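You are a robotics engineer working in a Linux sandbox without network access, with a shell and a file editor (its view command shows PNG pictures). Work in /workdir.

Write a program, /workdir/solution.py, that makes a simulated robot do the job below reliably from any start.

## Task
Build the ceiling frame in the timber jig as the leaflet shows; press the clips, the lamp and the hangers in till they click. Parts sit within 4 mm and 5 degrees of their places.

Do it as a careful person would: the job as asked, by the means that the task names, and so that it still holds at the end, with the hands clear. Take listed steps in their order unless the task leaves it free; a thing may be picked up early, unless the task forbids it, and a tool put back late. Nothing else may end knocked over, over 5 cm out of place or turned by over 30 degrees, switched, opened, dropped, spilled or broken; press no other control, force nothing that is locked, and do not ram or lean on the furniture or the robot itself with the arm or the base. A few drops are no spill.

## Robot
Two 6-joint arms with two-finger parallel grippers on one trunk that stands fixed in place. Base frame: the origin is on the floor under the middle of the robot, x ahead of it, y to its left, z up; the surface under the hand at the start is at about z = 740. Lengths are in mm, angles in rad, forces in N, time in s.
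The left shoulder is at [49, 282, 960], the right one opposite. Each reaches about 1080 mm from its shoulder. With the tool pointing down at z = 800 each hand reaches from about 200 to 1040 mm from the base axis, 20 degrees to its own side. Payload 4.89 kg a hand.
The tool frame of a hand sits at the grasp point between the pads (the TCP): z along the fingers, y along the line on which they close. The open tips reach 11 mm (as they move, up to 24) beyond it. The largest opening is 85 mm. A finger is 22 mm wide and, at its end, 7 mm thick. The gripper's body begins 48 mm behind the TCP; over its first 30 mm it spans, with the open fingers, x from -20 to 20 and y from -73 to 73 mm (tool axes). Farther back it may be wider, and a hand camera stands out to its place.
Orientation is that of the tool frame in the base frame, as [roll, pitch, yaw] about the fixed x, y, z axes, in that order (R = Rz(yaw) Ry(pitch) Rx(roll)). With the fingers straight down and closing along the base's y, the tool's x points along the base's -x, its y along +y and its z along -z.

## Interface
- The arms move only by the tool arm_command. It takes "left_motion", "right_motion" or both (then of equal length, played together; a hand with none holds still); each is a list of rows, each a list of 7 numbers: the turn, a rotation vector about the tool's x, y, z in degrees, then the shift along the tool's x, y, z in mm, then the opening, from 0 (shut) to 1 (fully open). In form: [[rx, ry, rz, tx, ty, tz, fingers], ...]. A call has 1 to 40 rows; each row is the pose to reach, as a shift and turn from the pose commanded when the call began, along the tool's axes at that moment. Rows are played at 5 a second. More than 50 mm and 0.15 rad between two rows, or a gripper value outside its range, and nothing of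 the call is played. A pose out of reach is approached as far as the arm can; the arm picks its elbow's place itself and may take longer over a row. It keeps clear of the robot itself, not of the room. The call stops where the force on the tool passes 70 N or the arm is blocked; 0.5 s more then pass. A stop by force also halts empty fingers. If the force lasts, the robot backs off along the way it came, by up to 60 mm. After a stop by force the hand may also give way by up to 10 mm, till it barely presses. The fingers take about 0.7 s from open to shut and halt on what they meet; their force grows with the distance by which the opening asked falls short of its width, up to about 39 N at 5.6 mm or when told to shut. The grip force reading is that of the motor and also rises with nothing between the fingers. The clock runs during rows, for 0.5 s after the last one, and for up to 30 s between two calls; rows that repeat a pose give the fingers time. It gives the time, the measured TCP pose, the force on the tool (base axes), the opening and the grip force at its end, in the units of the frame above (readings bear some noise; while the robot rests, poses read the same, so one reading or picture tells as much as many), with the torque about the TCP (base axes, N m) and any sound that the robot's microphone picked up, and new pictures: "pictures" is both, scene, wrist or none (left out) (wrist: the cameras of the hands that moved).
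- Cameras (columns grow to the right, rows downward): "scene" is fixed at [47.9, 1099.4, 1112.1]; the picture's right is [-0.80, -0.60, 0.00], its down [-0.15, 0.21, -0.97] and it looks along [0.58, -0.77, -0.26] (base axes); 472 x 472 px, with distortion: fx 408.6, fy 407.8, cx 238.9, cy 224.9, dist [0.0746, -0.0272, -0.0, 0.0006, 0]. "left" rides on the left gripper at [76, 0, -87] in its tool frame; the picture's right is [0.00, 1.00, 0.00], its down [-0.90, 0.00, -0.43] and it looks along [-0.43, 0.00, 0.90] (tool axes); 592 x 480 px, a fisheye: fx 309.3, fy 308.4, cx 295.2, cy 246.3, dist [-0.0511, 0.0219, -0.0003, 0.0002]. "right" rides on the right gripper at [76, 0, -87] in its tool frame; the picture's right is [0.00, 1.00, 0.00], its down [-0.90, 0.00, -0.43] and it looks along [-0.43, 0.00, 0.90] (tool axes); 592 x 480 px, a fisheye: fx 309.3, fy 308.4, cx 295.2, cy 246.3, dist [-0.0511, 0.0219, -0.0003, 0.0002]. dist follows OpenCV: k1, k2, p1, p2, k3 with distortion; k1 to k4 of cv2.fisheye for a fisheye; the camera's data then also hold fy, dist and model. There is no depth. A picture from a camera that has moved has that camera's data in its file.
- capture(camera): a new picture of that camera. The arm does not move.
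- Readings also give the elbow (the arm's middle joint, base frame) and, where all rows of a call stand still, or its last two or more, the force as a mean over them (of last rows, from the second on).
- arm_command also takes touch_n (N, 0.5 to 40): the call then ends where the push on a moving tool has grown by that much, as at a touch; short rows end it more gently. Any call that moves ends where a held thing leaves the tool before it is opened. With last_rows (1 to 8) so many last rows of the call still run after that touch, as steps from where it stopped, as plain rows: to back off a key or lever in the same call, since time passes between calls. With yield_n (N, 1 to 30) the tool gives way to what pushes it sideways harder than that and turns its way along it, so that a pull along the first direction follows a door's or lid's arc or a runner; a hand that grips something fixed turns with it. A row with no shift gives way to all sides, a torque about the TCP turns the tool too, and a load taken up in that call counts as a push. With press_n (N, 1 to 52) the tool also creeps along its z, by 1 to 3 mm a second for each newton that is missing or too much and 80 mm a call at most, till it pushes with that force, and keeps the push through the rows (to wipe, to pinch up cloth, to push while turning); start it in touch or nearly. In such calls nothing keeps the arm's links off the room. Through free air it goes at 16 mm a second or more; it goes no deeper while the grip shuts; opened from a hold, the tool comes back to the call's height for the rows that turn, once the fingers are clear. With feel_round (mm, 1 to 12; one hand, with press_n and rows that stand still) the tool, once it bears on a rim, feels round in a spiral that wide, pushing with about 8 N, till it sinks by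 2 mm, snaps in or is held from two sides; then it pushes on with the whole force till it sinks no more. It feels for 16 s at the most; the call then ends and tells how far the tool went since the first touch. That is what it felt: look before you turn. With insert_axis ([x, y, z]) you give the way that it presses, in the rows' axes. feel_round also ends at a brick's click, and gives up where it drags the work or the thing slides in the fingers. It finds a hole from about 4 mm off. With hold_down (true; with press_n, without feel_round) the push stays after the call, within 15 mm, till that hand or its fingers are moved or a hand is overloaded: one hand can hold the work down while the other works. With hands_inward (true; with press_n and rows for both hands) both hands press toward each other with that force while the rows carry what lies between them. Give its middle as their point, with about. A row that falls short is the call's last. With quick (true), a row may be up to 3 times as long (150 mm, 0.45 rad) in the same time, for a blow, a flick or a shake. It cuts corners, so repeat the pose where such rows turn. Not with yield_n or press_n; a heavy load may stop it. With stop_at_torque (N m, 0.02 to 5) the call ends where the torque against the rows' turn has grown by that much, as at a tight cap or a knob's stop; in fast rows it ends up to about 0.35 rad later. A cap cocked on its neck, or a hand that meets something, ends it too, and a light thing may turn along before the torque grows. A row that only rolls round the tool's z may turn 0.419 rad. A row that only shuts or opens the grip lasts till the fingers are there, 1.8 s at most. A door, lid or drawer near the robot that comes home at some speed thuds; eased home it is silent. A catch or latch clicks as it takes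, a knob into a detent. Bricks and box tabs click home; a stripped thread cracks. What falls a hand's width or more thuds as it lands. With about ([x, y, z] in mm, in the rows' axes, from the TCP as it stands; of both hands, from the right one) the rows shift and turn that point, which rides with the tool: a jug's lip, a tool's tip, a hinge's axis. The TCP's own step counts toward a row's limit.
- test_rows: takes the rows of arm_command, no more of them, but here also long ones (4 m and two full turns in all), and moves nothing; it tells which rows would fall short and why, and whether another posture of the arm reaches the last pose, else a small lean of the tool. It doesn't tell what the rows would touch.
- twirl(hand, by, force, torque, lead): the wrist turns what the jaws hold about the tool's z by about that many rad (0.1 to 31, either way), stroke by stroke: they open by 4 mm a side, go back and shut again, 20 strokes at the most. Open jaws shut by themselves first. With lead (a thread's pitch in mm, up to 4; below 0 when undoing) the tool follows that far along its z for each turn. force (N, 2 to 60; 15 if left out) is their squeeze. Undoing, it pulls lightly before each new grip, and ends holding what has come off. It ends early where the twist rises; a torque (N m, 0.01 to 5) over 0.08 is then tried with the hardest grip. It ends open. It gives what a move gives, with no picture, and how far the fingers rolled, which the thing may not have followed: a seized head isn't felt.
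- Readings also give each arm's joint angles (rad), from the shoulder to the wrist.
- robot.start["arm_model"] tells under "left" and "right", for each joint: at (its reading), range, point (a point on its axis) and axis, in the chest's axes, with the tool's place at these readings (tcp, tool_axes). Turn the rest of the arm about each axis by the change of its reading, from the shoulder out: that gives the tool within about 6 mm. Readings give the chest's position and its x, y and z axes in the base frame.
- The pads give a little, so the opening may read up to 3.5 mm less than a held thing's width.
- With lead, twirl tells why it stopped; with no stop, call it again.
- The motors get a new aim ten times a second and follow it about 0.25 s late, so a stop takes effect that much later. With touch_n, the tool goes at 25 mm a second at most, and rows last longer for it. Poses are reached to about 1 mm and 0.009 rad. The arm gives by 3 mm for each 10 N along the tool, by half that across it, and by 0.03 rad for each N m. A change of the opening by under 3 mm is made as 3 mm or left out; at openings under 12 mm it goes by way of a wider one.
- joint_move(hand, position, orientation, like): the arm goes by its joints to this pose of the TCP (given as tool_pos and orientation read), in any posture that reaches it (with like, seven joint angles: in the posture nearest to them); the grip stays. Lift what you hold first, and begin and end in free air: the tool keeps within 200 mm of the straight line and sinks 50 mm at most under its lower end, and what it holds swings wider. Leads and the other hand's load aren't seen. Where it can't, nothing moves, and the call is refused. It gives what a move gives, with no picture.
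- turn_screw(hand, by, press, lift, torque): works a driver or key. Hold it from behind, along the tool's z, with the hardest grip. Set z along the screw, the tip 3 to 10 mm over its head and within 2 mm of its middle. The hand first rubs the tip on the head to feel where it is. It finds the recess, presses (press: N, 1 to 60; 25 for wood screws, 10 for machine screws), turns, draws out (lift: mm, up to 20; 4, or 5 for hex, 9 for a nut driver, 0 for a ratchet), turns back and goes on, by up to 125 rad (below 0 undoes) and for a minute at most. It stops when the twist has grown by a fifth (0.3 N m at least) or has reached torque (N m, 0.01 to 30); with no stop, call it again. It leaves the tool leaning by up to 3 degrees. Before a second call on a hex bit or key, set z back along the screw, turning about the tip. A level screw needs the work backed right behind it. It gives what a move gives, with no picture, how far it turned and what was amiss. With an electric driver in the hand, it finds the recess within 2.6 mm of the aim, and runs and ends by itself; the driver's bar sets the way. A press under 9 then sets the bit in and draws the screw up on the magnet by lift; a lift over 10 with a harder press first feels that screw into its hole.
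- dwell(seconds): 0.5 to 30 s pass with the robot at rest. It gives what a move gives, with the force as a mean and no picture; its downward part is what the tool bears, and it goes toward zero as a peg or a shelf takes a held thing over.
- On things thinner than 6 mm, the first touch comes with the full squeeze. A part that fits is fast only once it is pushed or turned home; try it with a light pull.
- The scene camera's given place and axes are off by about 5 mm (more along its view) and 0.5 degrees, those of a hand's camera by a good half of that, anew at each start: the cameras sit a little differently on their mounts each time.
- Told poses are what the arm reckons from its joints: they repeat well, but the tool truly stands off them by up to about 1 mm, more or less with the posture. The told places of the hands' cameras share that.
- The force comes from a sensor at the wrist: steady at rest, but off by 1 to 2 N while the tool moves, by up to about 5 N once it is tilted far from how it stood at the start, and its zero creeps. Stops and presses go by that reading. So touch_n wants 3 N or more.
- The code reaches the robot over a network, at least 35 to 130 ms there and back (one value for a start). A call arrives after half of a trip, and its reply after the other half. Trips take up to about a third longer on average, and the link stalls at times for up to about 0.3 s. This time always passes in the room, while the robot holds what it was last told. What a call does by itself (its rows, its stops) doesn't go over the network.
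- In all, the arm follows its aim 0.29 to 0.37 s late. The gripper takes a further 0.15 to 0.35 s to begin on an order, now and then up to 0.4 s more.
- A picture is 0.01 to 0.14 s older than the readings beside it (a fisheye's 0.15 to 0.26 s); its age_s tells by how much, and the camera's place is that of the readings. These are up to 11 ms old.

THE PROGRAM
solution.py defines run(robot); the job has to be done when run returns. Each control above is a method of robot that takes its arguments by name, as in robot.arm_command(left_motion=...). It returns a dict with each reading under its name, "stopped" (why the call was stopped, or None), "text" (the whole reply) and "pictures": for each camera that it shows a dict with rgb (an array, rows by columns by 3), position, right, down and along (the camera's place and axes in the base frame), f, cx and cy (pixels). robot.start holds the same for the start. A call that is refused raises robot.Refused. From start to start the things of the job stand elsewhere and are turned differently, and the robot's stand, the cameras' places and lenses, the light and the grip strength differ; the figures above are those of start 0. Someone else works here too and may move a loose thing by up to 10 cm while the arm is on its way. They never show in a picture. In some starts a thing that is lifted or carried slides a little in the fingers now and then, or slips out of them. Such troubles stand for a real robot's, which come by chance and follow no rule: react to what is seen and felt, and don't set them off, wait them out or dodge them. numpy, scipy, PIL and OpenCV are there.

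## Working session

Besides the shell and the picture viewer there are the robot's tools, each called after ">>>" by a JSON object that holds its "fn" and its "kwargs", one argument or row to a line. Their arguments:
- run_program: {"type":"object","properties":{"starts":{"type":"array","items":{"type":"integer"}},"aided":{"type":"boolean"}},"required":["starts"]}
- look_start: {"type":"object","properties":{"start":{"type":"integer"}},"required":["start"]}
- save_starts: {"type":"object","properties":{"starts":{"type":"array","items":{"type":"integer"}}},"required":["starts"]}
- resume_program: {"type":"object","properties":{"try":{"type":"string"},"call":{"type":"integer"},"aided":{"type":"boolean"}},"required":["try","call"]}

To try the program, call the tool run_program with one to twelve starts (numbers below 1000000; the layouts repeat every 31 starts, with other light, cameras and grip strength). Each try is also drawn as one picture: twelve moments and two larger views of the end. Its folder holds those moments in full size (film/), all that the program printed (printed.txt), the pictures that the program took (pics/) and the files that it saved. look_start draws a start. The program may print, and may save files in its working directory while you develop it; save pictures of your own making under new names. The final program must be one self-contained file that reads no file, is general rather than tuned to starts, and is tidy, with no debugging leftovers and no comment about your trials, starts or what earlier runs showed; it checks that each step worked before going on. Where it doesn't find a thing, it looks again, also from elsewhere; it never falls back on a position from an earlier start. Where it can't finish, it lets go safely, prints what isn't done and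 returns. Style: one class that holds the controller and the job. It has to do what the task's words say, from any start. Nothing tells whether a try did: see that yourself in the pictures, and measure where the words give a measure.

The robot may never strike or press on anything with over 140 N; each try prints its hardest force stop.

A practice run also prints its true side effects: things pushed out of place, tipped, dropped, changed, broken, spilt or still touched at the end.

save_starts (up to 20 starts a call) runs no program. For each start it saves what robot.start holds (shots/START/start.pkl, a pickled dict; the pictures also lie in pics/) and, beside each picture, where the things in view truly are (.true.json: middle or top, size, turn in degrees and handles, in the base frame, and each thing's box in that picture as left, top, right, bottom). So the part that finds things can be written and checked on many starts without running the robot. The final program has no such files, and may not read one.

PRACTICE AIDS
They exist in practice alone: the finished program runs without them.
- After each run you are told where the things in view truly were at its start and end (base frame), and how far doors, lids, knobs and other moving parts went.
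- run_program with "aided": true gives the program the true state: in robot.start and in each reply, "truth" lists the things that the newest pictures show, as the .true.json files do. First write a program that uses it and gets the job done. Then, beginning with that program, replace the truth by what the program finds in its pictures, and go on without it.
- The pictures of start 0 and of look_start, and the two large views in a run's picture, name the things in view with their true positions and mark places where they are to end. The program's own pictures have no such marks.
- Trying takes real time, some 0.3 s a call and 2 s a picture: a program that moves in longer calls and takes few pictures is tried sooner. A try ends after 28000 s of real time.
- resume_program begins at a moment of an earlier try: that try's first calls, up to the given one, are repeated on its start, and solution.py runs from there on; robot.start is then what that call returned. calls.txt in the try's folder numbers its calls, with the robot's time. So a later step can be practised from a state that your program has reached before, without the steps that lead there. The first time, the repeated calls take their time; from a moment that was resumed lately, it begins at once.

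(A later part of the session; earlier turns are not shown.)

```bash
cd /workdir && cat src/d_vision.py
```

```text
# ---------------------------------------------------------------- pictures

COLOURS = {  # bounds of warmth, greenness and brightness
    "yellow": ((0.55, 9), (0.22, 0.9), (40, 300)), "blue": ((-9, -0.3), (-1, 0.4), (35, 300)),
    "green": ((-1, 0.3), (0.4, 9), (30, 300)), "steel": ((-0.15, 0.08), (-0.07, 0.07), (62, 300)),
    "white": ((-0.15, 0.13), (-0.07, 0.08), (160, 300)), "black": ((-0.3, 0.2), (-0.15, 0.15), (-50, 68)),
    "wood": ((0.24, 0.75), (0.02, 0.22), (50, 300)), "paper": ((-0.03, 0.2), (-0.03, 0.1), (95, 300)),
    "table": ((0.17, 0.7), (-0.2, 0.0), (45, 300))}
SHADES = list(COLOURS) + ["unseen"]
TABLE_HUE = np.array([0.40, -0.08])
CELL = 4.0


def hues(rgb):
    """Warmth and greenness of each pixel."""
    red, green, blue = np.log(cv2.GaussianBlur(np.float32(rgb), (0, 0), 0.8) + 4).transpose(2, 0, 1)
    return np.dstack([red - blue, 2 * green - red - blue])


def colour_cast(rgb):
    """A camera's cast, taken from the brown of the table top."""
    hue = hues(rgb)[(rgb.mean(axis=2) > 60) & (rgb.mean(axis=2) < 150)] - TABLE_HUE
    offset = np.zeros(2)
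    for _ in range(12):
        weights = np.exp(-(((hue - offset) / (0.1, 0.04)) ** 2).sum(axis=1))
        offset = weights @ hue / (weights.sum() + 1e-9)
    return offset


def project(view, points):
    """Pixels of points given in the fisheye camera's frame."""
    radius = np.hypot(points[..., 0], points[..., 1]) + 1e-9
    angle = np.arctan2(radius, points[..., 2])
    scale = angle * np.polyval(np.r_[view.dist[::-1], 1.0], angle * angle) / radius
    return points[..., :2] * scale[..., None] * view.focal + view.centre


def sample(image, pixels):
    pixels = np.float32(pixels)
    return cv2.remap(image, pixels[..., 0], pixels[..., 1], cv2.INTER_LINEAR)


def eye(view):
    return view.told @ nudge(view.camera.mount)


def footprint(view, pieces, pose):
    """The pixels that convex pieces cover."""
    mask = np.zeros(view.tone.shape[:2], np.uint8)
    for piece in pieces:
        corners = apply(inverse(eye(view)) @ pose, piece)
        points = (corners[:, None] + corners).reshape(-1, 3) / 2
        if (points[:, 2] > 1).any():
            cv2.fillConvexPoly(mask, cv2.convexHull(np.int32(project(view, points[points[:, 2] > 1]))), 1)
    return mask


def make_view(picture, camera, tool, opening):
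    """A wrist picture with its colours sorted and with a mask of what the gripper leaves free."""
    rgb = picture["rgb"]
    told = shift(*picture["position"])
    told[:3, :3] = Rotation.from_matrix(np.array([picture[axis] for axis in ("right", "down", "along")]).T).as_matrix()
    view = Record(camera=camera, told=told, tool=tool, dist=np.array(picture["dist"]),
                  focal=np.array([picture["f"], picture["fy"]]), centre=np.array([picture["cx"], picture["cy"]]),
                  tone=cv2.GaussianBlur(16 * np.sqrt(np.float32(rgb)), (0, 0), 0.7))
    features = np.dstack([hues(rgb) - np.float32(camera.cast), (view.tone ** 2).mean(axis=2) / 256])
    softness = np.float32([0.06, 0.05, 24])
    view.shades = np.zeros(rgb.shape[:2] + (len(SHADES),), np.float32)
    for k, bounds in enumerate(COLOURS.values()):
        low, high = np.float32(bounds).T
        view.shades[..., k] = np.clip(0.5 + np.minimum(features - low, high - features) / softness, 0, 1).min(axis=2)
    rows, columns = np.indices(rgb.shape[:2])
    blind = footprint(view, gripper_pieces(opening), tool) | (np.hypot(columns - view.centre[0], rows - view.centre[1]) > 325)
    view.free = np.float32(cv2.erode(1 - blind, np.ones((13, 13)), borderValue=0))
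    return view


# ---------------------------------------------------------------- fitting shapes to pictures

def centre(thing):
    return apply(thing.pose, thing.kind.middle)


def outline(body, point):
    """The edge samples of a shape that show from a point in its frame, the way across them and the colours beside."""
    facing = [np.einsum("ij,ij->i", side, point - body.points) > 0 for side in body.sides]
    sharp = np.einsum("ij,ij->i", *body.sides) < 0.85
    index = np.flatnonzero((facing[0] != facing[1]) | (facing[0] & sharp))
    sight = body.points[index] - point
    distance = np.linalg.norm(sight, axis=1)
    across = unit(np.cross(sight, body.along[index]))
    depth, face = np.array([cast(body, point, unit(sight + side * across)) for side in (-0.2, 0.2)]).transpose(1, 0, 2)
    face = face.astype(int)
    colours = np.where(np.isinf(depth), "unseen", body.colours[face])
    flush = (body.planes[face[0], :3] * body.planes[face[1], :3]).sum(axis=1) > 0.85
    seam = (depth.max(axis=0) < distance + 2.5) & (colours[0] == colours[1]) & flush
    shown = (depth.min(axis=0) > distance - 2.5) & ~seam
    shades = (colours[..., None] == np.array(SHADES)).argmax(axis=2).T
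    return index[shown], across[shown], shades[shown]


def edges(thing, view, others):
    """Where the edges of a thing should show, and by how many pixels they move per mm. None if they are out of sight."""
    camera, body = eye(view), thing.kind.body
    index, across, shades = outline(body, apply(inverse(thing.pose), camera[:3, 3]))
    to_camera = inverse(camera) @ thing.pose
    points = apply(to_camera, body.points[index])
    pixels = project(view, points)
    shown = sample(view.free, pixels[None])[0] > 0.99 if len(index) else np.zeros(0, bool)
    distance = np.linalg.norm(points, axis=1)
    for other in others:
        middle = apply(inverse(camera), centre(other))
        near = shown & (np.linalg.norm(np.cross(unit(points), middle), axis=1) < other.kind.radius)
        if other is not thing and near.any():
            frame = inverse(other.pose) @ camera
            shown[near] = cast(other.kind.body, frame[:3, 3], unit(points[near]) @ frame[:3, :3].T)[0] > distance[near] - 3
    if shown.sum() < 8:
        return None
    points, pixels = points[shown], pixels[shown]
    flow = np.stack([project(view, points + 0.1 * step) - pixels for step in np.eye(3)], axis=2) / 0.1
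    tangent, sideways = [np.einsum("ijk,ik->ij", flow, way[shown] @ to_camera[:3, :3].T) for way in (body.along[index], across)]
    normals = unit(tangent[:, ::-1] * (1, -1))
    normals *= np.sign((normals * sideways).sum(axis=1))[:, None]
    return Record(view=view, points=apply(camera, points), pixels=pixels, normals=normals, shades=shades[shown],
                  gain=np.einsum("ij,ijk->ik", normals, flow) @ camera[:3, :3].T, share=shown.mean())


def slopes(seen, frame):
    """Pixels by which the edges move for each of the six numbers of a nudge in this frame."""
    gain = seen.gain @ frame[:3, :3]
    return np.c_[gain, np.radians(np.cross(apply(inverse(frame), seen.points), gain))]


def profiles(seen, offsets):
    """Contrast across each edge at these pixel offsets, and the share of the colours due on its two sides."""
    def line(aside):
        return seen.pixels[:, None] + (offsets + aside)[:, None] * seen.normals[:, None]
    contrast = np.linalg.norm(sample(seen.view.tone, line(0.75)) - sample(seen.view.tone, line(-0.75)), axis=2)
    sides = [np.take_along_axis(sample(seen.view.shades, line(aside)), seen.shades[:, None], axis=2) for aside in (-2, 2)]
    return contrast, sides[0], sides[1]


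def matches(seen, window):
    """The offset of the likeliest true edge near each drawn one, and whether there is any."""
    offsets = np.arange(-window - 0.2, window + 0.3, 0.2)
    contrast = profiles(seen, offsets)[0]
    peaks = (contrast[:, 1:-1] >= contrast[:, :-2]) & (contrast[:, 1:-1] >= contrast[:, 2:])
    strength = peaks * contrast[:, 1:-1] * np.exp(-(offsets[1:-1] / window) ** 2)
    return offsets[1:-1][strength.argmax(axis=1)], strength.max(axis=1) > 7


def moved(pose, frame, step):
    return frame @ nudge(step) @ inverse(frame) @ pose


def sightings(thing, views, others):
    return [seen for seen in (edges(thing, view, others) for view in views) if seen]


def search(thing, views, others, frame, spread):
    """Try poses within the spread about the present one and keep that at which edges and colours agree best."""
    found = sightings(thing, views, others)
    if not found:
        return
    motion = np.vstack([slopes(seen, frame) for seen in found]) * spread
    reach = int(np.clip(np.percentile(np.abs(motion).sum(axis=1), 90), 3, 80))
    response = []
    for seen in found:
        contrast, before, after = profiles(seen, np.arange(-reach, reach + 0.1, 0.5))
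        step = (before - after) @ (1, -1)
        response.append(np.tanh(contrast / 35) + 0.7 * step * (seen.shades[:, :1] != seen.shades[:, 1:]))
    keep = np.unique(np.linspace(0, len(motion) - 1, 700).astype(int))
    response, motion = np.vstack(response)[keep], motion[keep]
    response = np.pad(response - response.mean(axis=1, keepdims=True), ((0, 0), (1, 1)))
    chance = np.random.default_rng(0).uniform(-1, 1, (4, 1500, 6)) * (np.asarray(spread) > 0)
    best = np.zeros((1, 6))
    for width, steps in zip((1, 0.35, 0.15, 0.06), chance):
        trials = np.vstack([best, best[np.arange(len(steps)) % len(best)] + width * steps])
        smooth = ndimage.gaussian_filter1d(response, max(0.5, 0.15 * width * reach), axis=1)
        columns = np.clip(2 * (trials @ motion.T + reach) + 1.5, 0, response.shape[1] - 1).astype(int)
        scores = smooth[np.arange(len(motion)), columns].mean(axis=1) - 0.01 * (trials ** 2).sum(axis=1)
        best = trials[np.argsort(-scores)[:int(30 * width)]]
    thing.pose = moved(thing.pose, frame, best[0] * spread)


def robust_step(design, misses, prior, pull=0.0):
    """Least squares that discounts outliers; prior holds the spread of each unknown, pull its expected value."""
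    step = np.zeros(design.shape[1])
    for width in (1.5, 1.0, 0.7, 0.5, 0.5):
        weighted = design.T / (1 + ((misses - design @ step) / width) ** 2)
        step = np.linalg.solve(weighted @ design + np.diag(prior ** -2.0), weighted @ misses + pull * prior ** -2.0)
    return step


def fit(thing, views, others, spread, frame=None):
    """Move a thing, within a spread of mm and degrees in this frame, till it lies as the pictures show it."""
    frame = shift(*centre(thing)) if frame is None else frame
    spread = np.array(spread, float)
    for scale in (1.0, 0.35):
        search(thing, views, others, frame, spread * scale)
    for window in (2.5, 1.8):
        rows = [(slopes(seen, frame), *matches(seen, window)) for seen in sightings(thing, views, others)]
        if rows:
            design, misses, good = (np.concatenate(column) for column in zip(*rows))
            thing.pose = moved(thing.pose, frame, robust_step(design[good], misses[good], 0.1 * spread + 1e-5))
    return agreement(thing, views, others)


def agreement(thing, views, others):
    """How well the pictures bear out a pose: the share of edges met, of colours met, and of the thing in sight."""
    found = sightings(thing, views, others)
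    if not found:
        return Record(edges=0.0, colours=0.0, share=0.0, score=0.0)
    met, due, shades = [], [], []
    for seen in found:
        misses, good = matches(seen, 2.0)
        met.append(good & (np.abs(misses) < 1.1))
        _, before, after = profiles(seen, np.zeros(1))
        due.append(np.c_[before[:, 0, 0], after[:, 0, 1]])
        shades.append(seen.shades)
    due, shades = np.vstack(due), np.vstack(shades)
    groups = [due[shades == k] for k in range(len(COLOURS)) if (shades == k).any()]
    colours = np.exp(np.average([np.log(group.mean() + 0.02) for group in groups], weights=[len(group) ** 0.5 for group in groups]))
    met = np.concatenate(met).mean()
    return Record(edges=met, colours=colours, share=max(seen.share for seen in found), score=np.sqrt(met * colours))


def best_views(thing, views, count=3):
    """The views that show a thing nearest and least hidden."""
    def worth(view):
        points = apply(inverse(eye(view)) @ thing.pose, thing.kind.body.points[::7])
        return sample(view.free, project(view, points)[None]).mean() ** 2 / np.linalg.norm(points, axis=1).mean()
    return sorted(views, key=worth, reverse=True)[:count]


def calibrate(things, views):
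    """Solve for how the cameras sit on their mounts together with the places of the things."""
    cameras = list({id(view.camera): view.camera for view in views}.values())
    for window in (4.0, 3.0, 2.0, 1.8):
        design, misses = [], []
        for k, thing in enumerate(things):
            for seen in sightings(thing, best_views(thing, views, 8), things):
                offsets, good = matches(seen, window)
                rows = np.zeros((len(offsets), len(cameras) + len(things), 6))
                rows[:, [camera is seen.view.camera for camera in cameras].index(True)] = -slopes(seen, eye(seen.view))
                rows[:, len(cameras) + k] = slopes(seen, shift(*centre(thing)))
                design.append(rows[good].reshape(-1, rows[0].size))
                misses.append(offsets[good])
        prior = np.r_[np.tile([0.6] * 3 + [0.06] * 3, len(cameras)), np.tile([1, 1, 1e-5, 1e-5, 1e-5, 1], len(things))]
        pull = np.r_[-np.concatenate([camera.mount for camera in cameras]), np.zeros(6 * len(things))]
        steps = robust_step(np.vstack(design), np.concatenate(misses), prior, pull).reshape(-1, 6)
        for camera, step in zip(cameras, steps):
            camera.mount = camera.mount + step
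        for thing, step in zip(things, steps[len(cameras):]):
            thing.pose = moved(thing.pose, shift(*centre(thing)), step)


# ---------------------------------------------------------------- finding things on the table

def plan_view(views, low, high, known=()):
    """A function that gives the colours of a level plane over the table, blended from all views."""
    ground = np.stack(np.meshgrid(*[np.arange(a, b, CELL) for a, b in zip(low, high)], indexing="ij"), axis=2)
    sources = []
    for view in views:
        fresh = 1 - np.any([footprint(view, thing.kind.body.pieces, thing.pose) for thing in known], axis=0)
        sources.append(np.dstack([view.shades[..., :-1] * np.float32(fresh * view.free)[..., None], view.free]))

    @functools.cache
    def layer(level):
        points = np.dstack([ground, np.full(ground.shape[:2], TABLE + 2 * CELL * level)])
        total = np.zeros(ground.shape[:2] + (len(SHADES),), np.float32)
        for view, source in zip(views, sources):
            local = apply(inverse(eye(view)), points)
            nearness = (400 / np.linalg.norm(local, axis=2)) ** 6
            total += sample(source, project(view, local)) * np.float32(nearness)[..., None]
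        return np.ascontiguousarray((total / (total[..., -1:] + 1e-3)).transpose(2, 0, 1))
    return Record(ground=ground, layer=layer)


def stencil(sort, rest):
    """Weighted probes (x, y, level, colour, weight) for the look of a thing from above and for the ground around it."""
    corners = apply(rest, sort.body.corners)
    pitch = max(3.0, sort.radius / 18)
    axes = [np.arange(-a, a + 0.1, pitch) for a in np.abs(corners[:, :2]).max(axis=0) + max(13, 2.5 * pitch)]
    spots = np.stack(np.meshgrid(*axes), axis=2).reshape(-1, 2)
    depth, face = cast(sort.body, apply(inverse(rest), np.c_[spots, np.full(len(spots), TABLE + 400)]),
                       np.tile(-rest[2, :3], (len(spots), 1)))
    colours = np.where(np.isinf(depth), "", sort.body.colours[face])
    levels = np.round(np.clip(400 - depth, 0, None) / (2 * CELL))
    probes = []
    usable = (levels < 16) & (colours != "unseen")
    groups = [(colour, colours == colour, (1.0, -0.8)) for colour in COLOURS if colour in colours]
    for colour, patch, weights in groups + [("table", np.isfinite(depth), (-0.4, 0.4))]:
        gap = cKDTree(spots[patch]).query(spots)[0]
        for chosen, weight in zip((patch, (gap > 3) & (gap < max(13, 2.5 * pitch))), weights):
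            index = np.random.default_rng(0).permutation(np.flatnonzero(chosen & usable))[:60]
            probes += [(*spots[i], levels[i], SHADES.index(colour), weight * patch.sum() ** 0.3 / len(index)) for i in index]
    probes = np.array(probes)
    return probes / np.r_[1, 1, 1, 1, probes[:, 4].clip(0).sum()]


def candidates(sort, rest, plan, top, count):
    """The likeliest poses of a thing that lies this way."""
    probes, margin = stencil(sort, rest), int(1.3 * sort.radius / CELL) + 8
    rows, columns = plan.ground.shape[:2]
    planes = {(level, shade): np.pad(plan.layer(level)[int(shade)], margin) for level, shade in set(map(tuple, probes[:, 2:4]))}
    yaws = sort.yaws
    scores = np.zeros((len(yaws), rows, columns), np.float32)
    for score, yaw in zip(scores, yaws):
        cells = np.round(probes[:, :2] @ turn("z", yaw)[:2, :2].T / CELL).astype(int) + margin
        for (i, j), (level, shade, weight) in zip(cells, probes[:, 2:]):
            score += np.float32(weight) * planes[level, shade][i:i + rows, j:j + columns]
    best, poses = scores.max(axis=0) * (beyond(top, plan.ground) < 0), []
    for _ in range(count):
        i, j = np.unravel_index(best.argmax(), best.shape)
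        first = scores[:, i, j].argmax()
        second = np.where(np.abs(np.sin(np.radians(yaws - yaws[first]))) > 0.7, scores[:, i, j], 0).argmax()
        poses += [(scores[k, i, j], shift(*plan.ground[i, j]) @ turn("z", yaws[k]) @ rest) for k in (first, second)
                  if best[i, j] > 0.15 and scores[k, i, j] > 0.75 * best[i, j]]
        best[np.linalg.norm(plan.ground - plan.ground[i, j], axis=2) < 45] = 0
    return poses


def table_top(plan):
    """The outline of the table: the hull of the largest brown patch."""
    brown = ndimage.binary_opening(plan.layer(0)[SHADES.index("table")] > 0.6, iterations=3)
    labels = ndimage.label(ndimage.binary_dilation(brown, iterations=8))[0] * brown
    patch = plan.ground[labels == np.bincount(labels[brown]).argmax()]
    return ConvexHull(cv2.boxPoints(cv2.minAreaRect(np.float32(patch)))).equations


def beyond(top, points):
    """How far points lie outside the table's outline."""
    return (np.asarray(points)[..., :2] @ top[:, :2].T + top[:, 2]).max(axis=-1)


def overlaps(thing, other):
    """Whether much of a thing lies within the bounds of another."""
    points, corners = apply(inverse(other.pose) @ thing.pose, thing.kind.body.points), other.kind.body.corners
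    return ((points > corners.min(axis=0) - 3) & (points < corners.max(axis=0) + 3)).all(axis=1).mean() > 0.3


def find(sort, count, rests, plan, top, views, known):
    """Up to so many things of a sort that lie on the table and are not known yet."""
    guesses = [guess for rest in rests for guess in candidates(sort, rest, plan, top, count + 1)]
    fitted = []
    for likeness, pose in sorted(guesses, key=lambda guess: -guess[0])[:2 * (count + len(rests))]:
        thing = Record(kind=sort, pose=pose, place=None)
        if not any(overlaps(thing, other) for other in known):
            swing = min(np.degrees(14 / sort.radius), 25)
            seen = fit(thing, best_views(thing, views), known, (12, 12, 0, 0, 0, swing))
            thing.score = seen.score ** 0.7 * likeness ** 0.3 * min(seen.share / 0.5, 1)
            fitted.append(thing)
    found = []
    for thing in sorted(fitted, key=lambda thing: -thing.score):
        if thing.score > 0.33 and not any(overlaps(thing, other) for other in known + found):
            found.append(thing)
    return found[:count]
```

```bash
cd /workdir && cat src/e_plan.py src/f_job.py
```

```text
# ---------------------------------------------------------------- planning

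HOVER = 55.0  # the hand looks at a part from this far above its grasp


def raised(poses, height):
    return shift(z=height) @ poses


def clearance(hand, poses, balls, things):
    """For each tool pose, the least gap between the balls or the arm and any thing; -1 if out of reach or in the table."""
    poses = np.reshape(poses, (-1, 4, 4))
    _, allowed, skeleton = posture(hand, poses)
    points = np.concatenate([balls[:, :3] @ poses[:, :3, :3].transpose(0, 2, 1) + poses[:, None, :3, 3], skeleton], axis=1)
    radii = np.broadcast_to(np.r_[balls[:, 3], np.full(skeleton.shape[1], 60.0)], points.shape[:2])
    allowed &= ((points[..., 2] - radii).min(axis=1) > TABLE + 3) & (np.linalg.norm(skeleton[:, :5, :2], axis=2) > 260).all(axis=1)
    gaps = np.full(points.shape[:2], 30.0)
    for thing in things:
        local, corners = apply(inverse(thing.pose), points), thing.kind.bulk.corners
        reach = radii + thing.kind.berth
        near = np.maximum(corners.min(axis=0) - local, local - corners.max(axis=0)).max(axis=2) < reach + 30
        if near.any():
            gaps[near] = np.minimum(gaps[near], distances(thing.kind, local[near]) - reach[near])
    return np.where(allowed, gaps.min(axis=1), -1.0)


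def between(hand, start, end, stride):
    """Poses from start to end on a straight line, turning the way that the arm's joints allow."""
    first, last = posture(hand, [start, end])[0]
    change = last - first
    swing = np.abs(change[[0, 4, 5]]).sum() + abs(change[1] + change[2] - change[3])
    by_joints = apart(start, end)[1] > 20 or abs(change[5]) > 2
    turning = swing if by_joints else np.radians(apart(start, end)[1])
    count = int(max(np.linalg.norm(end[:3, 3] - start[:3, 3]) / stride, turning / 0.13)) + 1
    poses = []
    for share in np.arange(1, count + 1) / count:
        pose = tool_axes(hand, first + change * share) if by_joints else start @ nudge(as_nudge(inverse(start) @ end) * share)
        pose[:3, 3] = start[:3, 3] + (end[:3, 3] - start[:3, 3]) * share
        poses.append(pose)
    return poses


def halfway(hand, start, end, share, position):
    """A pose at this position that has made a share of the turn from start to end."""
    first, last = posture(hand, [start, end])[0]
    return shift(*position) @ tool_axes(hand, first + (last - first) * share)


def route(hand, start, end, balls, things, stride):
    """A free way between two poses: straight if possible, else over or round what is in the way. None if there is none."""
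    a, b = start[:3, 3], end[:3, 3]
    ways = [[]] + [[raised(start, max(top - a[2], 0)), raised(end, max(top - b[2], 0))]
                   for top in max(a[2], b[2]) + np.array([0, 25, 50, 90, 140, 220])]
    chance = np.random.default_rng(0)
    home = SHOULDER * (1, 1 if hand == "left" else -1, 1) + (450, 0, 0)
    for _ in range(150):
        shares = np.sort(chance.choice([0, 0.5, 1], 2))
        spots = [spot + (home - spot) * chance.uniform(0, 0.7) * (1, chance.uniform(), 0) + chance.uniform(-1, 1, 3) * (30, 60, 0)
                 + UP * chance.choice([0, 30, 60, 120, 200]) for spot in (a, b)]
        ways.append([halfway(hand, start, end, share, spot) for share, spot in zip(shares, spots)])

    def length(way):
        return np.linalg.norm(np.diff([pose[:3, 3] for pose in [start, *way, end]], axis=0) * (1, 1, 1.5), axis=1).sum()
    ends = clearance(hand, [start, end], balls, things).clip(0)
    for margin in (18.0, 6.0):
        for way in sorted(ways, key=length):
            stops = [start, *way, end]
            poses = np.array([pose for here, there in zip(stops, stops[1:]) if max(apart(here, there)) > 0.01
                              for pose in between(hand, here, there, stride)] or [end])
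            if posture(hand, poses)[1].all():
                needed = np.min([gap - 1 + 0.15 * np.linalg.norm(poses[:, :3, 3] - spot, axis=1)
                                 for gap, spot in zip(ends, (a, b))], axis=0).clip(None, margin)
                if all((clearance(hand, poses[k::3], balls, things) >= needed[k::3]).all() for k in range(min(3, len(poses)))):
                    return list(poses)
    return None


def strain(hand, tools):
    """How awkward tool poses are for an arm: inf if out of reach, on the spot or hovering, or if the jaws are not level."""
    flat = tools.reshape(-1, 4, 4)
    cost = np.where((np.abs(flat[:, 2, 1]) < 0.15) & (flat[:, 2, 2] < -0.2), 0.0, np.inf)
    usable = flat[cost == 0]
    extra = (np.degrees(np.arccos(-usable[:, 2, 2].clip(-1, 1))) / 40) ** 2
    for height in (0, HOVER + 15):
        joints = posture(hand, raised(usable, height))[0]
        slack = np.minimum(joints - JOINT_LOW, JOINT_HIGH - joints).min(axis=1)
        extra += np.where(slack > 0.08, 0.05 / slack.clip(0.08), np.inf)
    cost[cost == 0] = extra
    return cost.reshape(tools.shape[:-2])


def access(hand, tool, width, things, extras=(24, 14, 9)):
    """The cost of coming down to a grasp between other things, and the opening that leaves the most room."""
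    poses = np.array([raised(tool, height) for height in (0, 12, 28, HOVER)])
    best = (np.inf, width + extras[-1])
    if clearance(hand, poses, hand_balls(round(width)), things).min() > 1:
        for extra in extras:
            opening = min(round(width + extra), FULL_OPENING)
            gap = min(clearance(hand, poses, hand_balls(opening), things).min(), (opening - width) * 0.75)
            if gap > 1:
                best = min(best, (12 / gap, opening))
            if gap > 8:
                break
    return best


def cheapest(costs, check, limit=60):
    """The entry of a cost table that is least once the slow, further cost of check(index) is added."""
    best = (np.inf, None)
    for flat in np.argsort(costs, axis=None)[:limit]:
        index = np.unravel_index(flat, costs.shape)
        if costs[index] + 2.5 >= best[0]:
            break
        total = costs[index] + check(index)
        if total < best[0]:
            best = (total, index)
    return best


def transfer(part, start, ends, things, barred=()):
    """The best way to take a part from a pose to one of some poses with one grasp, or None."""
    grasps = part.kind.grasps
    holds = np.array([grasp.pose for grasp in grasps])
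    others = [thing for thing in things if thing is not part]
    costs = np.array([strain(hand, start @ holds) + [grasp.cost for grasp in grasps] for hand in HANDS])
    for index in barred:
        costs[index] = np.inf
    usable = np.flatnonzero(np.isfinite(costs).any(axis=0))
    costs = costs[:, None, usable] + [strain(hand, ends[:, None] @ holds[usable]) for hand in HANDS]

    @functools.cache
    def pick(side, k):
        return access(HANDS[side], start @ holds[k], grasps[k].width, others)[0]

    def check(index):
        side, end, k = index[0], index[1], usable[index[2]]
        if np.isinf(pick(side, k)):
            return np.inf
        return pick(side, k) + access(HANDS[side], ends[end] @ holds[k], grasps[k].width, others, (14, 9))[0]
    cost, index = cheapest(costs, check, 400)
    if index is None:
        return None
    key = (index[0], usable[index[2]])
    return Record(cost=cost, part=part, hand=HANDS[key[0]], grasp=grasps[key[1]], end=ends[index[1]], key=key)


def free_spots(part, things, top, count=8):
    """Open places on the table for setting a part down, the best for both arms first."""
    spots = np.array([(x, y, TABLE + 10) for x in range(350, 1000, 30) for y in range(-450, 700, 30)], float)
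    gaps = np.min([distances(thing.kind, apply(inverse(thing.pose), spots)) for thing in things if thing is not part], axis=0)
    gaps = np.minimum(gaps, -beyond(top, spots)) - min(part.kind.radius, 65)
    reach = np.hypot(spots[:, 0] - SHOULDER[0], np.abs(spots[:, 1]) + SHOULDER[1])
    costs = np.where(gaps > 5, (reach - 700).clip(0) / 50 + (60 - gaps).clip(0) / 12, np.inf)
    chosen = []
    while len(chosen) < count and np.isfinite(costs.min()):
        chosen.append(spots[costs.argmin()])
        costs[np.linalg.norm(spots - chosen[-1], axis=1) < 80] = np.inf
    return chosen


def rests_at(part, spot, things, top):
    """The poses in which a part can be set down at a spot."""
    sort = part.kind
    rests = sort.rests[:1] + [rest for rest in sort.rests[1:] if np.abs(rest[2, :3]).max() > 0.999]
    poses = []
    for rest, yaw in itertools.product(rests, range(0, 360, 30)):
        pose = shift(*spot[:2]) @ turn("z", yaw) @ rest
        points = apply(pose, sort.bulk.points)
        if beyond(top, points).max() < -15 and all(distances(thing.kind, apply(inverse(thing.pose), points)).min() > 12
                                                   for thing in things if thing is not part):
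            poses.append(pose)
    return np.array(poses).reshape(-1, 4, 4)


def relay(part, seat, things, top, barred=()):
    """The first of two transfers that bring a part to its seat by way of a spot on the table, or None."""
    best = None
    holds = np.array([grasp.pose for grasp in part.kind.grasps])
    ends = seat @ part.kind.twins
    seating = [strain(hand, ends[:, None] @ holds).min(axis=0) for hand in HANDS]
    taking = [strain(hand, part.pose @ holds) for hand in HANDS]
    for spot in free_spots(part, things, top):
        poses = rests_at(part, spot, things, top)
        there = np.array([strain(hand, poses[:, None] @ holds) for hand in HANDS])
        rough = sum((there + np.array(other)[:, None]).min(axis=(0, 2), initial=np.inf) for other in (taking, seating))
        for k in np.argsort(rough)[:min(5, np.isfinite(rough).sum())]:
            first = transfer(part, part.pose, poses[k:k + 1], things, barred)
            second = first and transfer(part, poses[k], ends, things)
            if second and (best is None or first.cost + second.cost < best.cost):
                first.cost += second.cost
                best = first
        if best and best.cost < 16:
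            break
    return best


# ---------------------------------------------------------------- the controller and the job

HIGH = 1060.0
SURVEY = {"left": [(520, 250, 0), (560, 560, 0), (790, 560, -75), (790, 230, 75)],
          "right": [(520, -380, 0), (560, -80, 0), (790, -100, -75), (790, -380, 75)]}
PARKED = {"left": shift(400, 620, 1030) @ DOWN, "right": shift(400, -620, 1030) @ DOWN}


class FrameBuilder:
    """Builds the ceiling frame. A step that goes wrong raises RuntimeError; the builder then looks again and retries."""

    def __init__(self, robot):
        self.robot, self.reading = robot, robot.start
        self.cameras = {hand: Record(mount=np.zeros(6), cast=colour_cast(robot.start["pictures"][hand]["rgb"]))
                        for hand in HANDS}
        self.jaws = dict.fromkeys(HANDS, FULL_OPENING)
        self.things, self.jig, self.top, self.held = [], None, None, None

    # ------------------------------------------------------------ moving and looking

    def tool(self, hand):
        pose = shift(*self.reading[f"{hand}_tool_pos"])
        pose[:3, :3] = Rotation.from_euler("xyz", self.reading[f"{hand}_orientation"]).as_matrix()
        return pose

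    def width(self, hand):
        return float(np.clip(self.reading[f"{hand}_grip_width"], 0, FULL_OPENING))

    def play(self, hand, poses, **options):
        """Move through tool poses. Returns why the arm stopped short, or None."""
        for first in range(0, len(poses), 38):
            steps = [as_nudge(inverse(self.tool(hand)) @ pose) for pose in poses[first:first + 38]]
            rows = [[*map(float, step[[3, 4, 5, 0, 1, 2]]), self.jaws[hand] / FULL_OPENING] for step in steps]
            self.reading = self.robot.arm_command(**{f"{hand}_motion": rows}, **options)
            if self.held:
                self.held.part.pose = self.tool(hand) @ self.held.offset
            if self.reading["stopped"]:
                return self.reading["stopped"]
        return None

    def line(self, hand, goal, stride=30.0, **options):
        return self.play(hand, between(hand, self.tool(hand), goal, stride), **options)

    def grip(self, hand, opening):
        self.jaws[hand] = opening
        self.play(hand, [self.tool(hand)])

    def travel(self, hand, goal):
        """Go to a pose by a free way and come to rest there."""
        balls, things = hand_balls(round(max(self.jaws[hand], self.width(hand)))), self.things
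        if self.held:
            load = apply(self.held.offset, self.held.part.kind.bulk.points)
            balls = np.vstack([balls, np.c_[load, np.zeros(len(load))]])
            things = [thing for thing in things if thing is not self.held.part]
        poses = route(hand, self.tool(hand), goal, balls, things, 30.0 if self.held else 45.0)
        if poses is None:
            raise RuntimeError("no free way")
        stopped = self.play(hand, poses + [goal] * 2)
        if stopped or apart(self.tool(hand), goal)[0] > 8:
            raise RuntimeError(stopped or "the arm fell short")

    def look(self, hand):
        picture = self.robot.capture(camera=hand)["pictures"][hand]
        return make_view(picture, self.cameras[hand], self.tool(hand), self.width(hand))

    def clear_for(self, hand):
        """Park the other hand."""
        other = HANDS[hand == "left"]
        if apart(self.tool(other), PARKED[other])[0] > 20:
            self.travel(other, PARKED[other])

    # ------------------------------------------------------------ finding the things

    def survey(self):
        """Pictures of the whole table from high up."""
        views = []
        for hand in HANDS:
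            self.line(hand, raised(self.tool(hand), HIGH - self.tool(hand)[2, 3]))
        for hand in HANDS:
            for x, y, yaw in SURVEY[hand]:
                self.travel(hand, shift(x, y, HIGH) @ turn("z", yaw) @ DOWN)
                views.append(self.look(hand))
            self.travel(hand, raised(PARKED[hand], HIGH - PARKED[hand][2, 3]))
        return views

    def find_all(self):
        views = self.survey()
        plan = plan_view(views, (250, -800), (1500, 1000))
        self.top = table_top(plan)
        for sort in (JIG, LEAFLET, BLUE, LONG, CLIP, BRACKET, HANGER, LAMP):
            found = find(sort, sort.count, sort.rests[:1], plan, self.top, views, self.things)
            if len(found) < sort.count:
                raise RuntimeError(f"{sort.name} not found")
            self.things += found
        self.jig = self.things[0]
        calibrate([thing for thing in self.things if thing.kind is not LEAFLET and thing.kind is not LAMP], views)

    def refit(self, part, view):
        seen = fit(part, [view], self.things, (14, 14, 0, 0, 0, min(np.degrees(14 / part.kind.radius), 20)))
        return seen.score > 0.42

    def relocate(self, hand, part):
        """Find a part again that is not where it was."""
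        spot, views = centre(part), []
        others = [thing for thing in self.things if thing is not part]
        self.jaws[hand] = FULL_OPENING
        for yaw in (0, 70):
            self.travel(hand, self.lookout(hand, spot, yaw))
            views.append(self.look(hand))
        plan = plan_view(views, spot[:2] - 280, spot[:2] + 280, others)
        found = find(part.kind, 1, part.kind.rests, plan, self.top, views, others)
        if not found:
            raise RuntimeError(f"{part.kind.name} not found again")
        part.pose = found[0].pose

    def lookout(self, hand, spot, yaw):
        """A free tool pose from which the camera sees a spot well."""
        shoulder = SHOULDER * (1, 1 if hand == "left" else -1, 1)
        heading = np.degrees(np.arctan2(*(spot - shoulder)[1::-1]))
        poses = np.array([shift(*spot) @ turn("z", heading) @ turn("y", -lean) @ shift(z=distance) @ turn("z", yaw) @ DOWN
                          for lean in (0, 15, 30, 45) for distance in (190, 240, 300)])
        free = clearance(hand, poses, hand_balls(FULL_OPENING), self.things) > 20
        if not free.any():
            raise RuntimeError("no view of that spot")
        return poses[free.argmax()]

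    # ------------------------------------------------------------ handling a part

    def take(self, plan):
        hand, part, grasp = plan.hand, plan.part, plan.grasp
        others = [thing for thing in self.things if thing is not part]
        self.clear_for(hand)
        self.jaws[hand] = access(hand, part.pose @ grasp.pose, grasp.width, others)[1]
        self.travel(hand, raised(part.pose @ grasp.pose, HOVER))
        if not self.refit(part, self.look(hand)):
            raise RuntimeError("the part is not where it was")
        tool = part.pose @ grasp.pose
        cost, self.jaws[hand] = access(hand, tool, grasp.width, others)
        if np.isinf(cost):
            raise RuntimeError("no room for the fingers")
        self.line(hand, raised(tool, HOVER - 10))
        if self.line(hand, tool, 10.0, touch_n=6):
            raise RuntimeError("the fingers met something")
        self.grip(hand, 0)
        if abs(self.width(hand) - grasp.width) > 4:
            raise RuntimeError("the grasp missed")
        self.held = Record(part=part, offset=inverse(grasp.pose), width=self.width(hand))
        if self.line(hand, raised(self.tool(hand), 45)):
            raise RuntimeError("the lift failed")

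    def fit_in_hand(self, hand, view):
        part, tool = self.held.part, self.tool(hand)
        seen = fit(part, [view], [], (8, 1, 8, 1, 10, 1), tool @ shift(z=tip_reach(self.held.width) - BITE))
        if seen.score < 0.35:
            raise RuntimeError("the part is not in the fingers as it should be")
        self.held.offset = inverse(tool) @ part.pose

    def seat_in_view(self, step, place, view):
        """The seat as this picture shows it: by the jig, and by the parts that guide the new one."""
        fit(self.jig, [view], self.things, (3, 3, 0, 0, 0, 0.6))
        play = np.zeros(3)
        for axis, sort in enumerate(step.guides):
            offsets = []
            for guide in self.things:
                if guide.kind is sort and guide.place is not None and abs((guide.place - place)[axis, 3]) < 80:
                    guide.pose = self.jig.pose @ guide.place
                    if fit(guide, [view], self.things, (2, 2, 0, 0, 0, 0.7)).share > 0.2:
                        offsets.append((inverse(self.jig.pose) @ guide.pose @ inverse(guide.place) @ place - place)[axis, 3])
            play[axis] = np.clip(np.mean(offsets), -2.5, 2.5) if offsets else 0
        return self.jig.pose @ shift(*play) @ place

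    def let_go(self, hand):
        width, self.held = self.width(hand), None
        self.grip(hand, min(width + 10, FULL_OPENING))
        self.line(hand, raised(self.tool(hand), HOVER))

    def set_down(self, plan):
        hand = plan.hand
        self.travel(hand, raised(plan.end @ inverse(self.held.offset), 40))
        self.fit_in_hand(hand, self.look(hand))
        tool = plan.end @ inverse(self.held.offset)
        self.line(hand, raised(tool, 15))
        self.line(hand, raised(tool, -4), 5.0, touch_n=4)
        self.let_go(hand)
        plan.part.pose = plan.end

    def insert(self, plan, step):
        hand, part = plan.hand, plan.part
        place = inverse(self.jig.pose) @ plan.end
        self.travel(hand, raised(plan.end @ inverse(self.held.offset), step.entry + 14))
        view = self.look(hand)
        self.fit_in_hand(hand, view)
        tool = self.seat_in_view(step, place, view) @ inverse(self.held.offset)
        self.play(hand, between(hand, self.tool(hand), raised(tool, step.entry + 6), 10.0) + [raised(tool, step.entry + 6)])
        self.line(hand, raised(tool, -4), 3.0, touch_n=6)
        self.note("touch", (self.tool(hand) - tool)[:3, 3])
        if step.clicks:
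            self.line(hand, raised(tool, -14), 1.5, touch_n=35)
            self.note("press", (self.tool(hand) - tool)[:3, 3])
        self.let_go(hand)
        part.place, part.pose = place, self.jig.pose @ place
        self.play(hand, [self.tool(hand)] * 2)
        seen = fit(part, [self.look(hand)], self.things, (4, 4, 8, 3, 3, 3))
        self.note("seated", as_nudge(inverse(self.jig.pose @ place) @ part.pose), seen.score)

    def note(self, *words):
        pass

    # ------------------------------------------------------------ the job

    def choose(self, step, place):
        seat = self.jig.pose @ place
        parts = [thing for thing in self.things if thing.kind is step.kind and thing.place is None]
        for direct in (True, False):
            plans = [transfer(part, part.pose, seat @ step.kind.twins, self.things) if direct
                     else relay(part, seat, self.things, self.top) for part in parts]
            if any(plans):
                plan = min(filter(None, plans), key=lambda plan: plan.cost)
                plan.direct = direct
                return plan
        return None

    def fill(self, step, place):
        for _ in range(6):
            plan = self.choose(step, place)
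            if plan is None:
                return False
            try:
                self.take(plan)
                if plan.direct:
                    self.insert(plan, step)
                    return True
                self.set_down(plan)
            except RuntimeError as trouble:
                print(f"{step.kind.name}: {trouble}")
                if self.held and self.width(plan.hand) > 10:
                    return False
                self.held = None
                self.grip(plan.hand, max(self.jaws[plan.hand], min(self.width(plan.hand) + 10, FULL_OPENING)))
                self.line(plan.hand, raised(self.tool(plan.hand), HOVER))
                self.relocate(plan.hand, plan.part)
        return False

    def build(self):
        self.find_all()
        for step in STEPS:
            for place in step.places:
                if not self.fill(step, place):
                    print("not done:", step.kind.name)
                    return
        for hand in HANDS:
            self.clear_for(hand)


def run(robot):
    FrameBuilder(robot).build()
```

```bash
cd /workdir && cat hooks.py mk.py dv2.py sh.py; cat runs/009_start12/log.txt | tail -30; ls runs/004_start0 runs/004_start0/*/ | head -60
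```

```text
# ---- dev hooks
import pickle as _pk, traceback as _tb, copy as _cp
np.set_printoptions(precision=1,suppress=True,linewidth=200)
_F=FrameBuilder;_log=open('log.txt','w');_n=[0,0]
def _w(*a): print(*[round(float(x),2) if isinstance(x,(float,np.floating)) else x for x in a],file=_log,flush=True)
_F.note=lambda s,*a:_w('   *',*a)
_KN={id(k):k.name for k in (JIG,LEAFLET,LONG,BLUE,CLIP,BRACKET,LAMP,HANGER)}
def _state(s):
    return dict(things=[(t.kind.name,t.pose,t.place) for t in s.things],top=s.top,cams=_cp.deepcopy(s.cameras),jaws=dict(s.jaws),
      held=s.held and ([t is s.held.part for t in s.things].index(True),s.held.offset,s.held.width))
class _R:
    def __init__(s,r): s.r=r;s.start=r.start;s.Refused=r.Refused;s.b=None
    def arm_command(s,**k):
        h='left' if 'left_motion' in k else 'right';rows=k[h+'_motion'];_n[1]+=1
        r=s.r.arm_command(**k)
        ex={a:b for a,b in r.items() if not a.startswith(('left','right','chest')) and a not in('text','pictures','truth','stopped','time')}
        _w(f'  #{_n[1]} t{r["time"]:.0f}',h[0],len(rows),{a:b for a,b in k.items() if 'motion' not in a} or '',np.array(r[h+'_tool_pos']),'F',np.array(r[h+'_ft_force']),'w',r[h+'_grip_width'],(r['stopped'] or '')[:60],ex or '')
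        return r
    def capture(s,camera):
        r=s.r.capture(camera=camera);_n[1]+=1;p=dict(r['pictures'][camera]);p['rgb']=cv2.imencode('.png',p['rgb'])[1]
        _pk.dump(dict(pic=p,hand=camera,tool=s.b.tool(camera),w=s.b.width(camera),state=_state(s.b),call=_n[1]),open(f'v{_n[0]:03d}.pkl','wb'));_w(f'  #{_n[1]} pic',_n[0]);_n[0]+=1
        return r
def _wrap(name,show):
    f=getattr(_F,name)
    def g(s,*a,**k):
        r=f(s,*a,**k);show(s,r,*a);return r
    setattr(_F,name,g)
def _tilt(T): return round(np.degrees(np.arccos(np.clip(-T[2,2],-1,1))))
def _chosen(s,p,step,place,*a):
    _pk.dump(_state(s),open(f'state{_n[1]:03d}.pkl','wb'))
    _w('==',step.kind.name,place[:2,3],p and f'{"direct" if p.direct else "RELAY"} {p.hand} cost {p.cost:.1f} from {centre(p.part)} to {p.end[:3,3]} tilt {_tilt(p.part.pose@p.grasp.pose)},{_tilt(p.end@p.grasp.pose)}')
_wrap('choose',_chosen)
_wrap('find_all',lambda s,r:[_w('mount',h,np.array2string(c.mount,precision=2)) for h,c in s.cameras.items()]+[_w(t.kind.name,centre(t),t.score) for t in s.things])
_fit=fit
def fit(thing,views,others,spread,frame=None):
    P=thing.pose;F=shift(*centre(thing)) if frame is None else frame;r=_fit(thing,views,others,spread,frame)
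    if len(views)==1: _w('     fit',thing.kind.name[:6],as_nudge(inverse(F)@thing.pose@inverse(P)@F),'e%.2f c%.2f sh%.2f'%(r.edges,r.colours,r.share))
    return r
_print=print
def print(*a,**k):
    _print(*a,**k)
    if not k: _print('!!',*a,file=_log,flush=True)
def run(robot):
    r=_R(robot);b=r.b=_F(r)
    try:
        if RESUME:
            st=_pk.load(open(RESUME,'rb'));K={k.name:k for k in (JIG,LEAFLET,LONG,BLUE,CLIP,BRACKET,LAMP,HANGER)};_n[1]=int(RESUME[-7:-4])
            b.things=[Record(kind=K[n],pose=p,place=pl,score=1.) for n,p,pl in st['things']];b.jig=b.things[0];b.top=st['top'];b.cameras=st['cams'];b.jaws=st['jaws']
            b.find_all=lambda:None;f=b.fill
            b.fill=lambda step,place:any(t.kind is step.kind and t.place is not None and np.abs(t.place-place)[:3,3].max()<5 for t in b.things) or f(step,place)
        b.build()
    except Exception: print(_tb.format_exc()[-900:])
import glob,sys
s=''.join(open(f).read() for f in sorted(glob.glob('/workdir/src/[a-z]_*.py')))
if len(sys.argv)>1: s+='\nRESUME=%r\n'%(sys.argv[2] if len(sys.argv)>2 else None)+open('/workdir/hooks.py').read()
open('/workdir/solution.py','w').write(s)
import glob,pickle,sys,re,ast,time
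for f in sorted(glob.glob('/workdir/src/[a-e]_*.py')): exec(compile(open(f).read(),f,'exec'))
from dv import grid,mkview
from t7 import TR,SV,LEAF,survey
np.set_printoptions(precision=2,suppress=True,linewidth=220)
def views_of(s):
    S=pickle.load(open(f'/workdir/runs/007_start{s}/survey.pkl','rb'))
    cams={d['hand']:Record(mount=np.zeros(6),cast=colour_cast(d['pic']['rgb'])) for d in S[:2]}
    V=[]
    for d in S: v=make_view(d['pic'],cams[d['hand']],d['tool'],d['w']);v.rgb=d['pic']['rgb'];V.append(v)
    return V,cams
def draw(v,things,scale=1,others=None,size=None,gam=.8):
    im=cv2.resize((255*np.clip((v.tone/255.)**2,0,1)**gam).astype(np.uint8),None,fx=scale,fy=scale,interpolation=cv2.INTER_CUBIC);c=None
    for t in things:
        e=edges(t,v,things if others is None else others)
        if e:
            uv=(e.pixels+.5)*scale-.5
            if c is None: c=((uv.min(0)+uv.max(0))/2).astype(int)
            for u in uv: cv2.circle(im,tuple(np.round(u*16).astype(int).tolist()),10 if scale<1.5 else 16,(255,0,0),-1,cv2.LINE_AA,4)
    if size:
        c=(np.array(im.shape[1::-1])//2 if c is None else c)+size;im=np.pad(im,((size,size),(size,size),(0,0)));im=im[c[1]-size//2:c[1]+size//2,c[0]-size//2:c[0]+size//2]
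    return np.rot90(im,2).copy()
PAL=np.array([(255,220,0),(0,60,255),(0,255,0),(110,130,150),(145,125,105),(255,0,255),(150,80,0),(0,90,60),(30,0,0),(0,0,0)])
def shades(v): return np.rot90(np.clip(v.shades@PAL*(.3+.7*v.free[...,None]),0,255).astype(np.uint8),2)
def tool_of(p):
    z=np.array([-.43,0,.9]);z=unit(z);M=shift(76,0,-87);M[:3,:3]=np.array([[0,1,0],np.cross(z,[0,1,0]),z]).T
    return mkview(p).told@inverse(M)
KINDS={k.name:k for k in (JIG,LEAFLET,LONG,BLUE,CLIP,BRACKET,LAMP,HANGER)}
def things_of(st): return [Record(kind=KINDS[n],pose=p,place=pl) for n,p,pl in st['things']]
def rv(run,k,cams=None):
    d=pickle.load(open(glob.glob(f'/workdir/runs/{run}*')[0]+f'/v{k:03d}.pkl','rb'));p=d['pic'];p['rgb']=cv2.imdecode(p['rgb'],1)
    v=make_view(p,(cams or d['state']['cams'])[d['hand']],d['tool'],d['w']);v.rgb=p['rgb'];v.state=d['state'];v.things=things_of(d['state']);v.hand=d['hand'];v.w=d['w']
    v.held=d['state']['held'] and v.things[d['state']['held'][0]]
    return v
from dv2 import *
run=sys.argv[1];ims=[]
for k in sys.argv[3:]:
    v=rv(run,int(k.rstrip('n')));im=draw(v,[] if k[-1]=='n' else [t for t in v.things if t.kind is not LEAFLET],float(sys.argv[2]),gam=.7);cv2.putText(im,k,(5,25),0,.8,(255,255,0),2);ims.append(im)
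grid(ims,min(len(ims),3 if float(sys.argv[2])<1.2 else 2))
  #1 t459 l 9 {'touch_n': 40} [719.  123.8 832.7] F [-0.7  1.4 36.4] w 31.9  
  #2 t462 l 7  [719.7 124.4 833.8] F [-1.  -0.4  3. ] w 31.9  
  #3 t464 l 7  [720.1 124.6 851.2] F [-1.6  0.9 -1. ] w 31.9  
  #4 t466 l 8 {'touch_n': 4} [720.5 124.7 836.1] F [-1.7  0.9 -0.1] w 31.9  
  #5 t468 l 7 {'touch_n': 35} [720.3 123.9 833.8] F [-2.9  1.8 13.8] w 31.9  
  #6 t470 l 7  [720.7 124.2 843.9] F [-1.9  0.6 -0.6] w 31.9  
  #7 t472 l 3  [720.8 124.3 852. ] F [-1.6  0.5 -0.6] w 31.9  
  #8 t474 l 8 {'touch_n': 4} [720.6 123.9 836.8] F [-2.1  0.9 -0.3] w 31.9  
  #9 t477 l 8 {'touch_n': 35} [720.7 123.8 833.8] F [-1.7  0.2 15.5] w 31.9  
  #10 t479 l 7  [720.9 124.9 843.8] F [-2.   0.5 -1. ] w 31.9  
  #11 t480 l 3  [721.5 123.9 851.9] F [-1.7  1.5 -0.6] w 31.9  
  #12 t483 l 8 {'touch_n': 4} [722.2 124.8 836.4] F [-1.6  0.5 -0.1] w 31.9  
  #13 t485 l 8 {'touch_n': 35} [721.  124.2 833.9] F [ 0.3  2.2 13.4] w 31.9  
  #14 t487 l 6  [722.4 124.2 844.3] F [-1.6  0.4 -0.5] w 31.9  
  #15 t488 l 3  [722.1 123.8 851. ] F [-1.7  0.7 -1.1] w 31.9  
  #16 t491 l 8 {'touch_n': 4} [722.1 125.  837. ] F [-1.3  0.6  0. ] w 31.9  
  #17 t493 l 8 {'touch_n': 35} [721.9 123.8 833.7] F [-2.1  1.7 13.7] w 31.9  
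  #18 t496 l 7  [723.6 124.5 844.1] F [-1.9  1.  -0.9] w 31.9  
  #19 t497 l 3  [722.7 124.  851.5] F [-1.   0.7 -0.7] w 31.9  
  #20 t499 l 8 {'touch_n': 4} [722.9 124.  837.7] F [-1.8  0.5  0. ] w 31.9  
  #21 t502 l 8 {'touch_n': 35} [722.3 123.7 833.9] F [-3.3  1.6 15.5] w 31.9  
runs/004_start0:
calls.txt
film
film.png
pics
printed.txt
snap000.pkl
snap001.pkl
snap002.pkl
snap003.pkl
snap004.pkl
snap005.pkl
snap006.pkl
snap007.pkl
snap008.pkl
snap009.pkl
snap010.pkl
solution.py

runs/004_start0/film/:
00_0s.png
01_0s.png
02_6s.png
03_6s.png
04_13s.png
05_13s.png
06_19s.png
07_19s.png
08_25s.png
09_25s.png
10_25s.png
11_25s.png

runs/004_start0/pics/:
000_left.json
000_left.png
000_right.json
000_right.png
000_scene.json
000_scene.png
003_left.json
003_left.png
006_left.json
006_left.png
008_left.json
008_left.png
010_left.json
010_left.png
013_left.json
013_left.png
015_left.json
015_left.png
017_left.json
017_left.png
020_left.json
020_left.png
022_left.json
022_left.png
024_left.json
024_left.png
```

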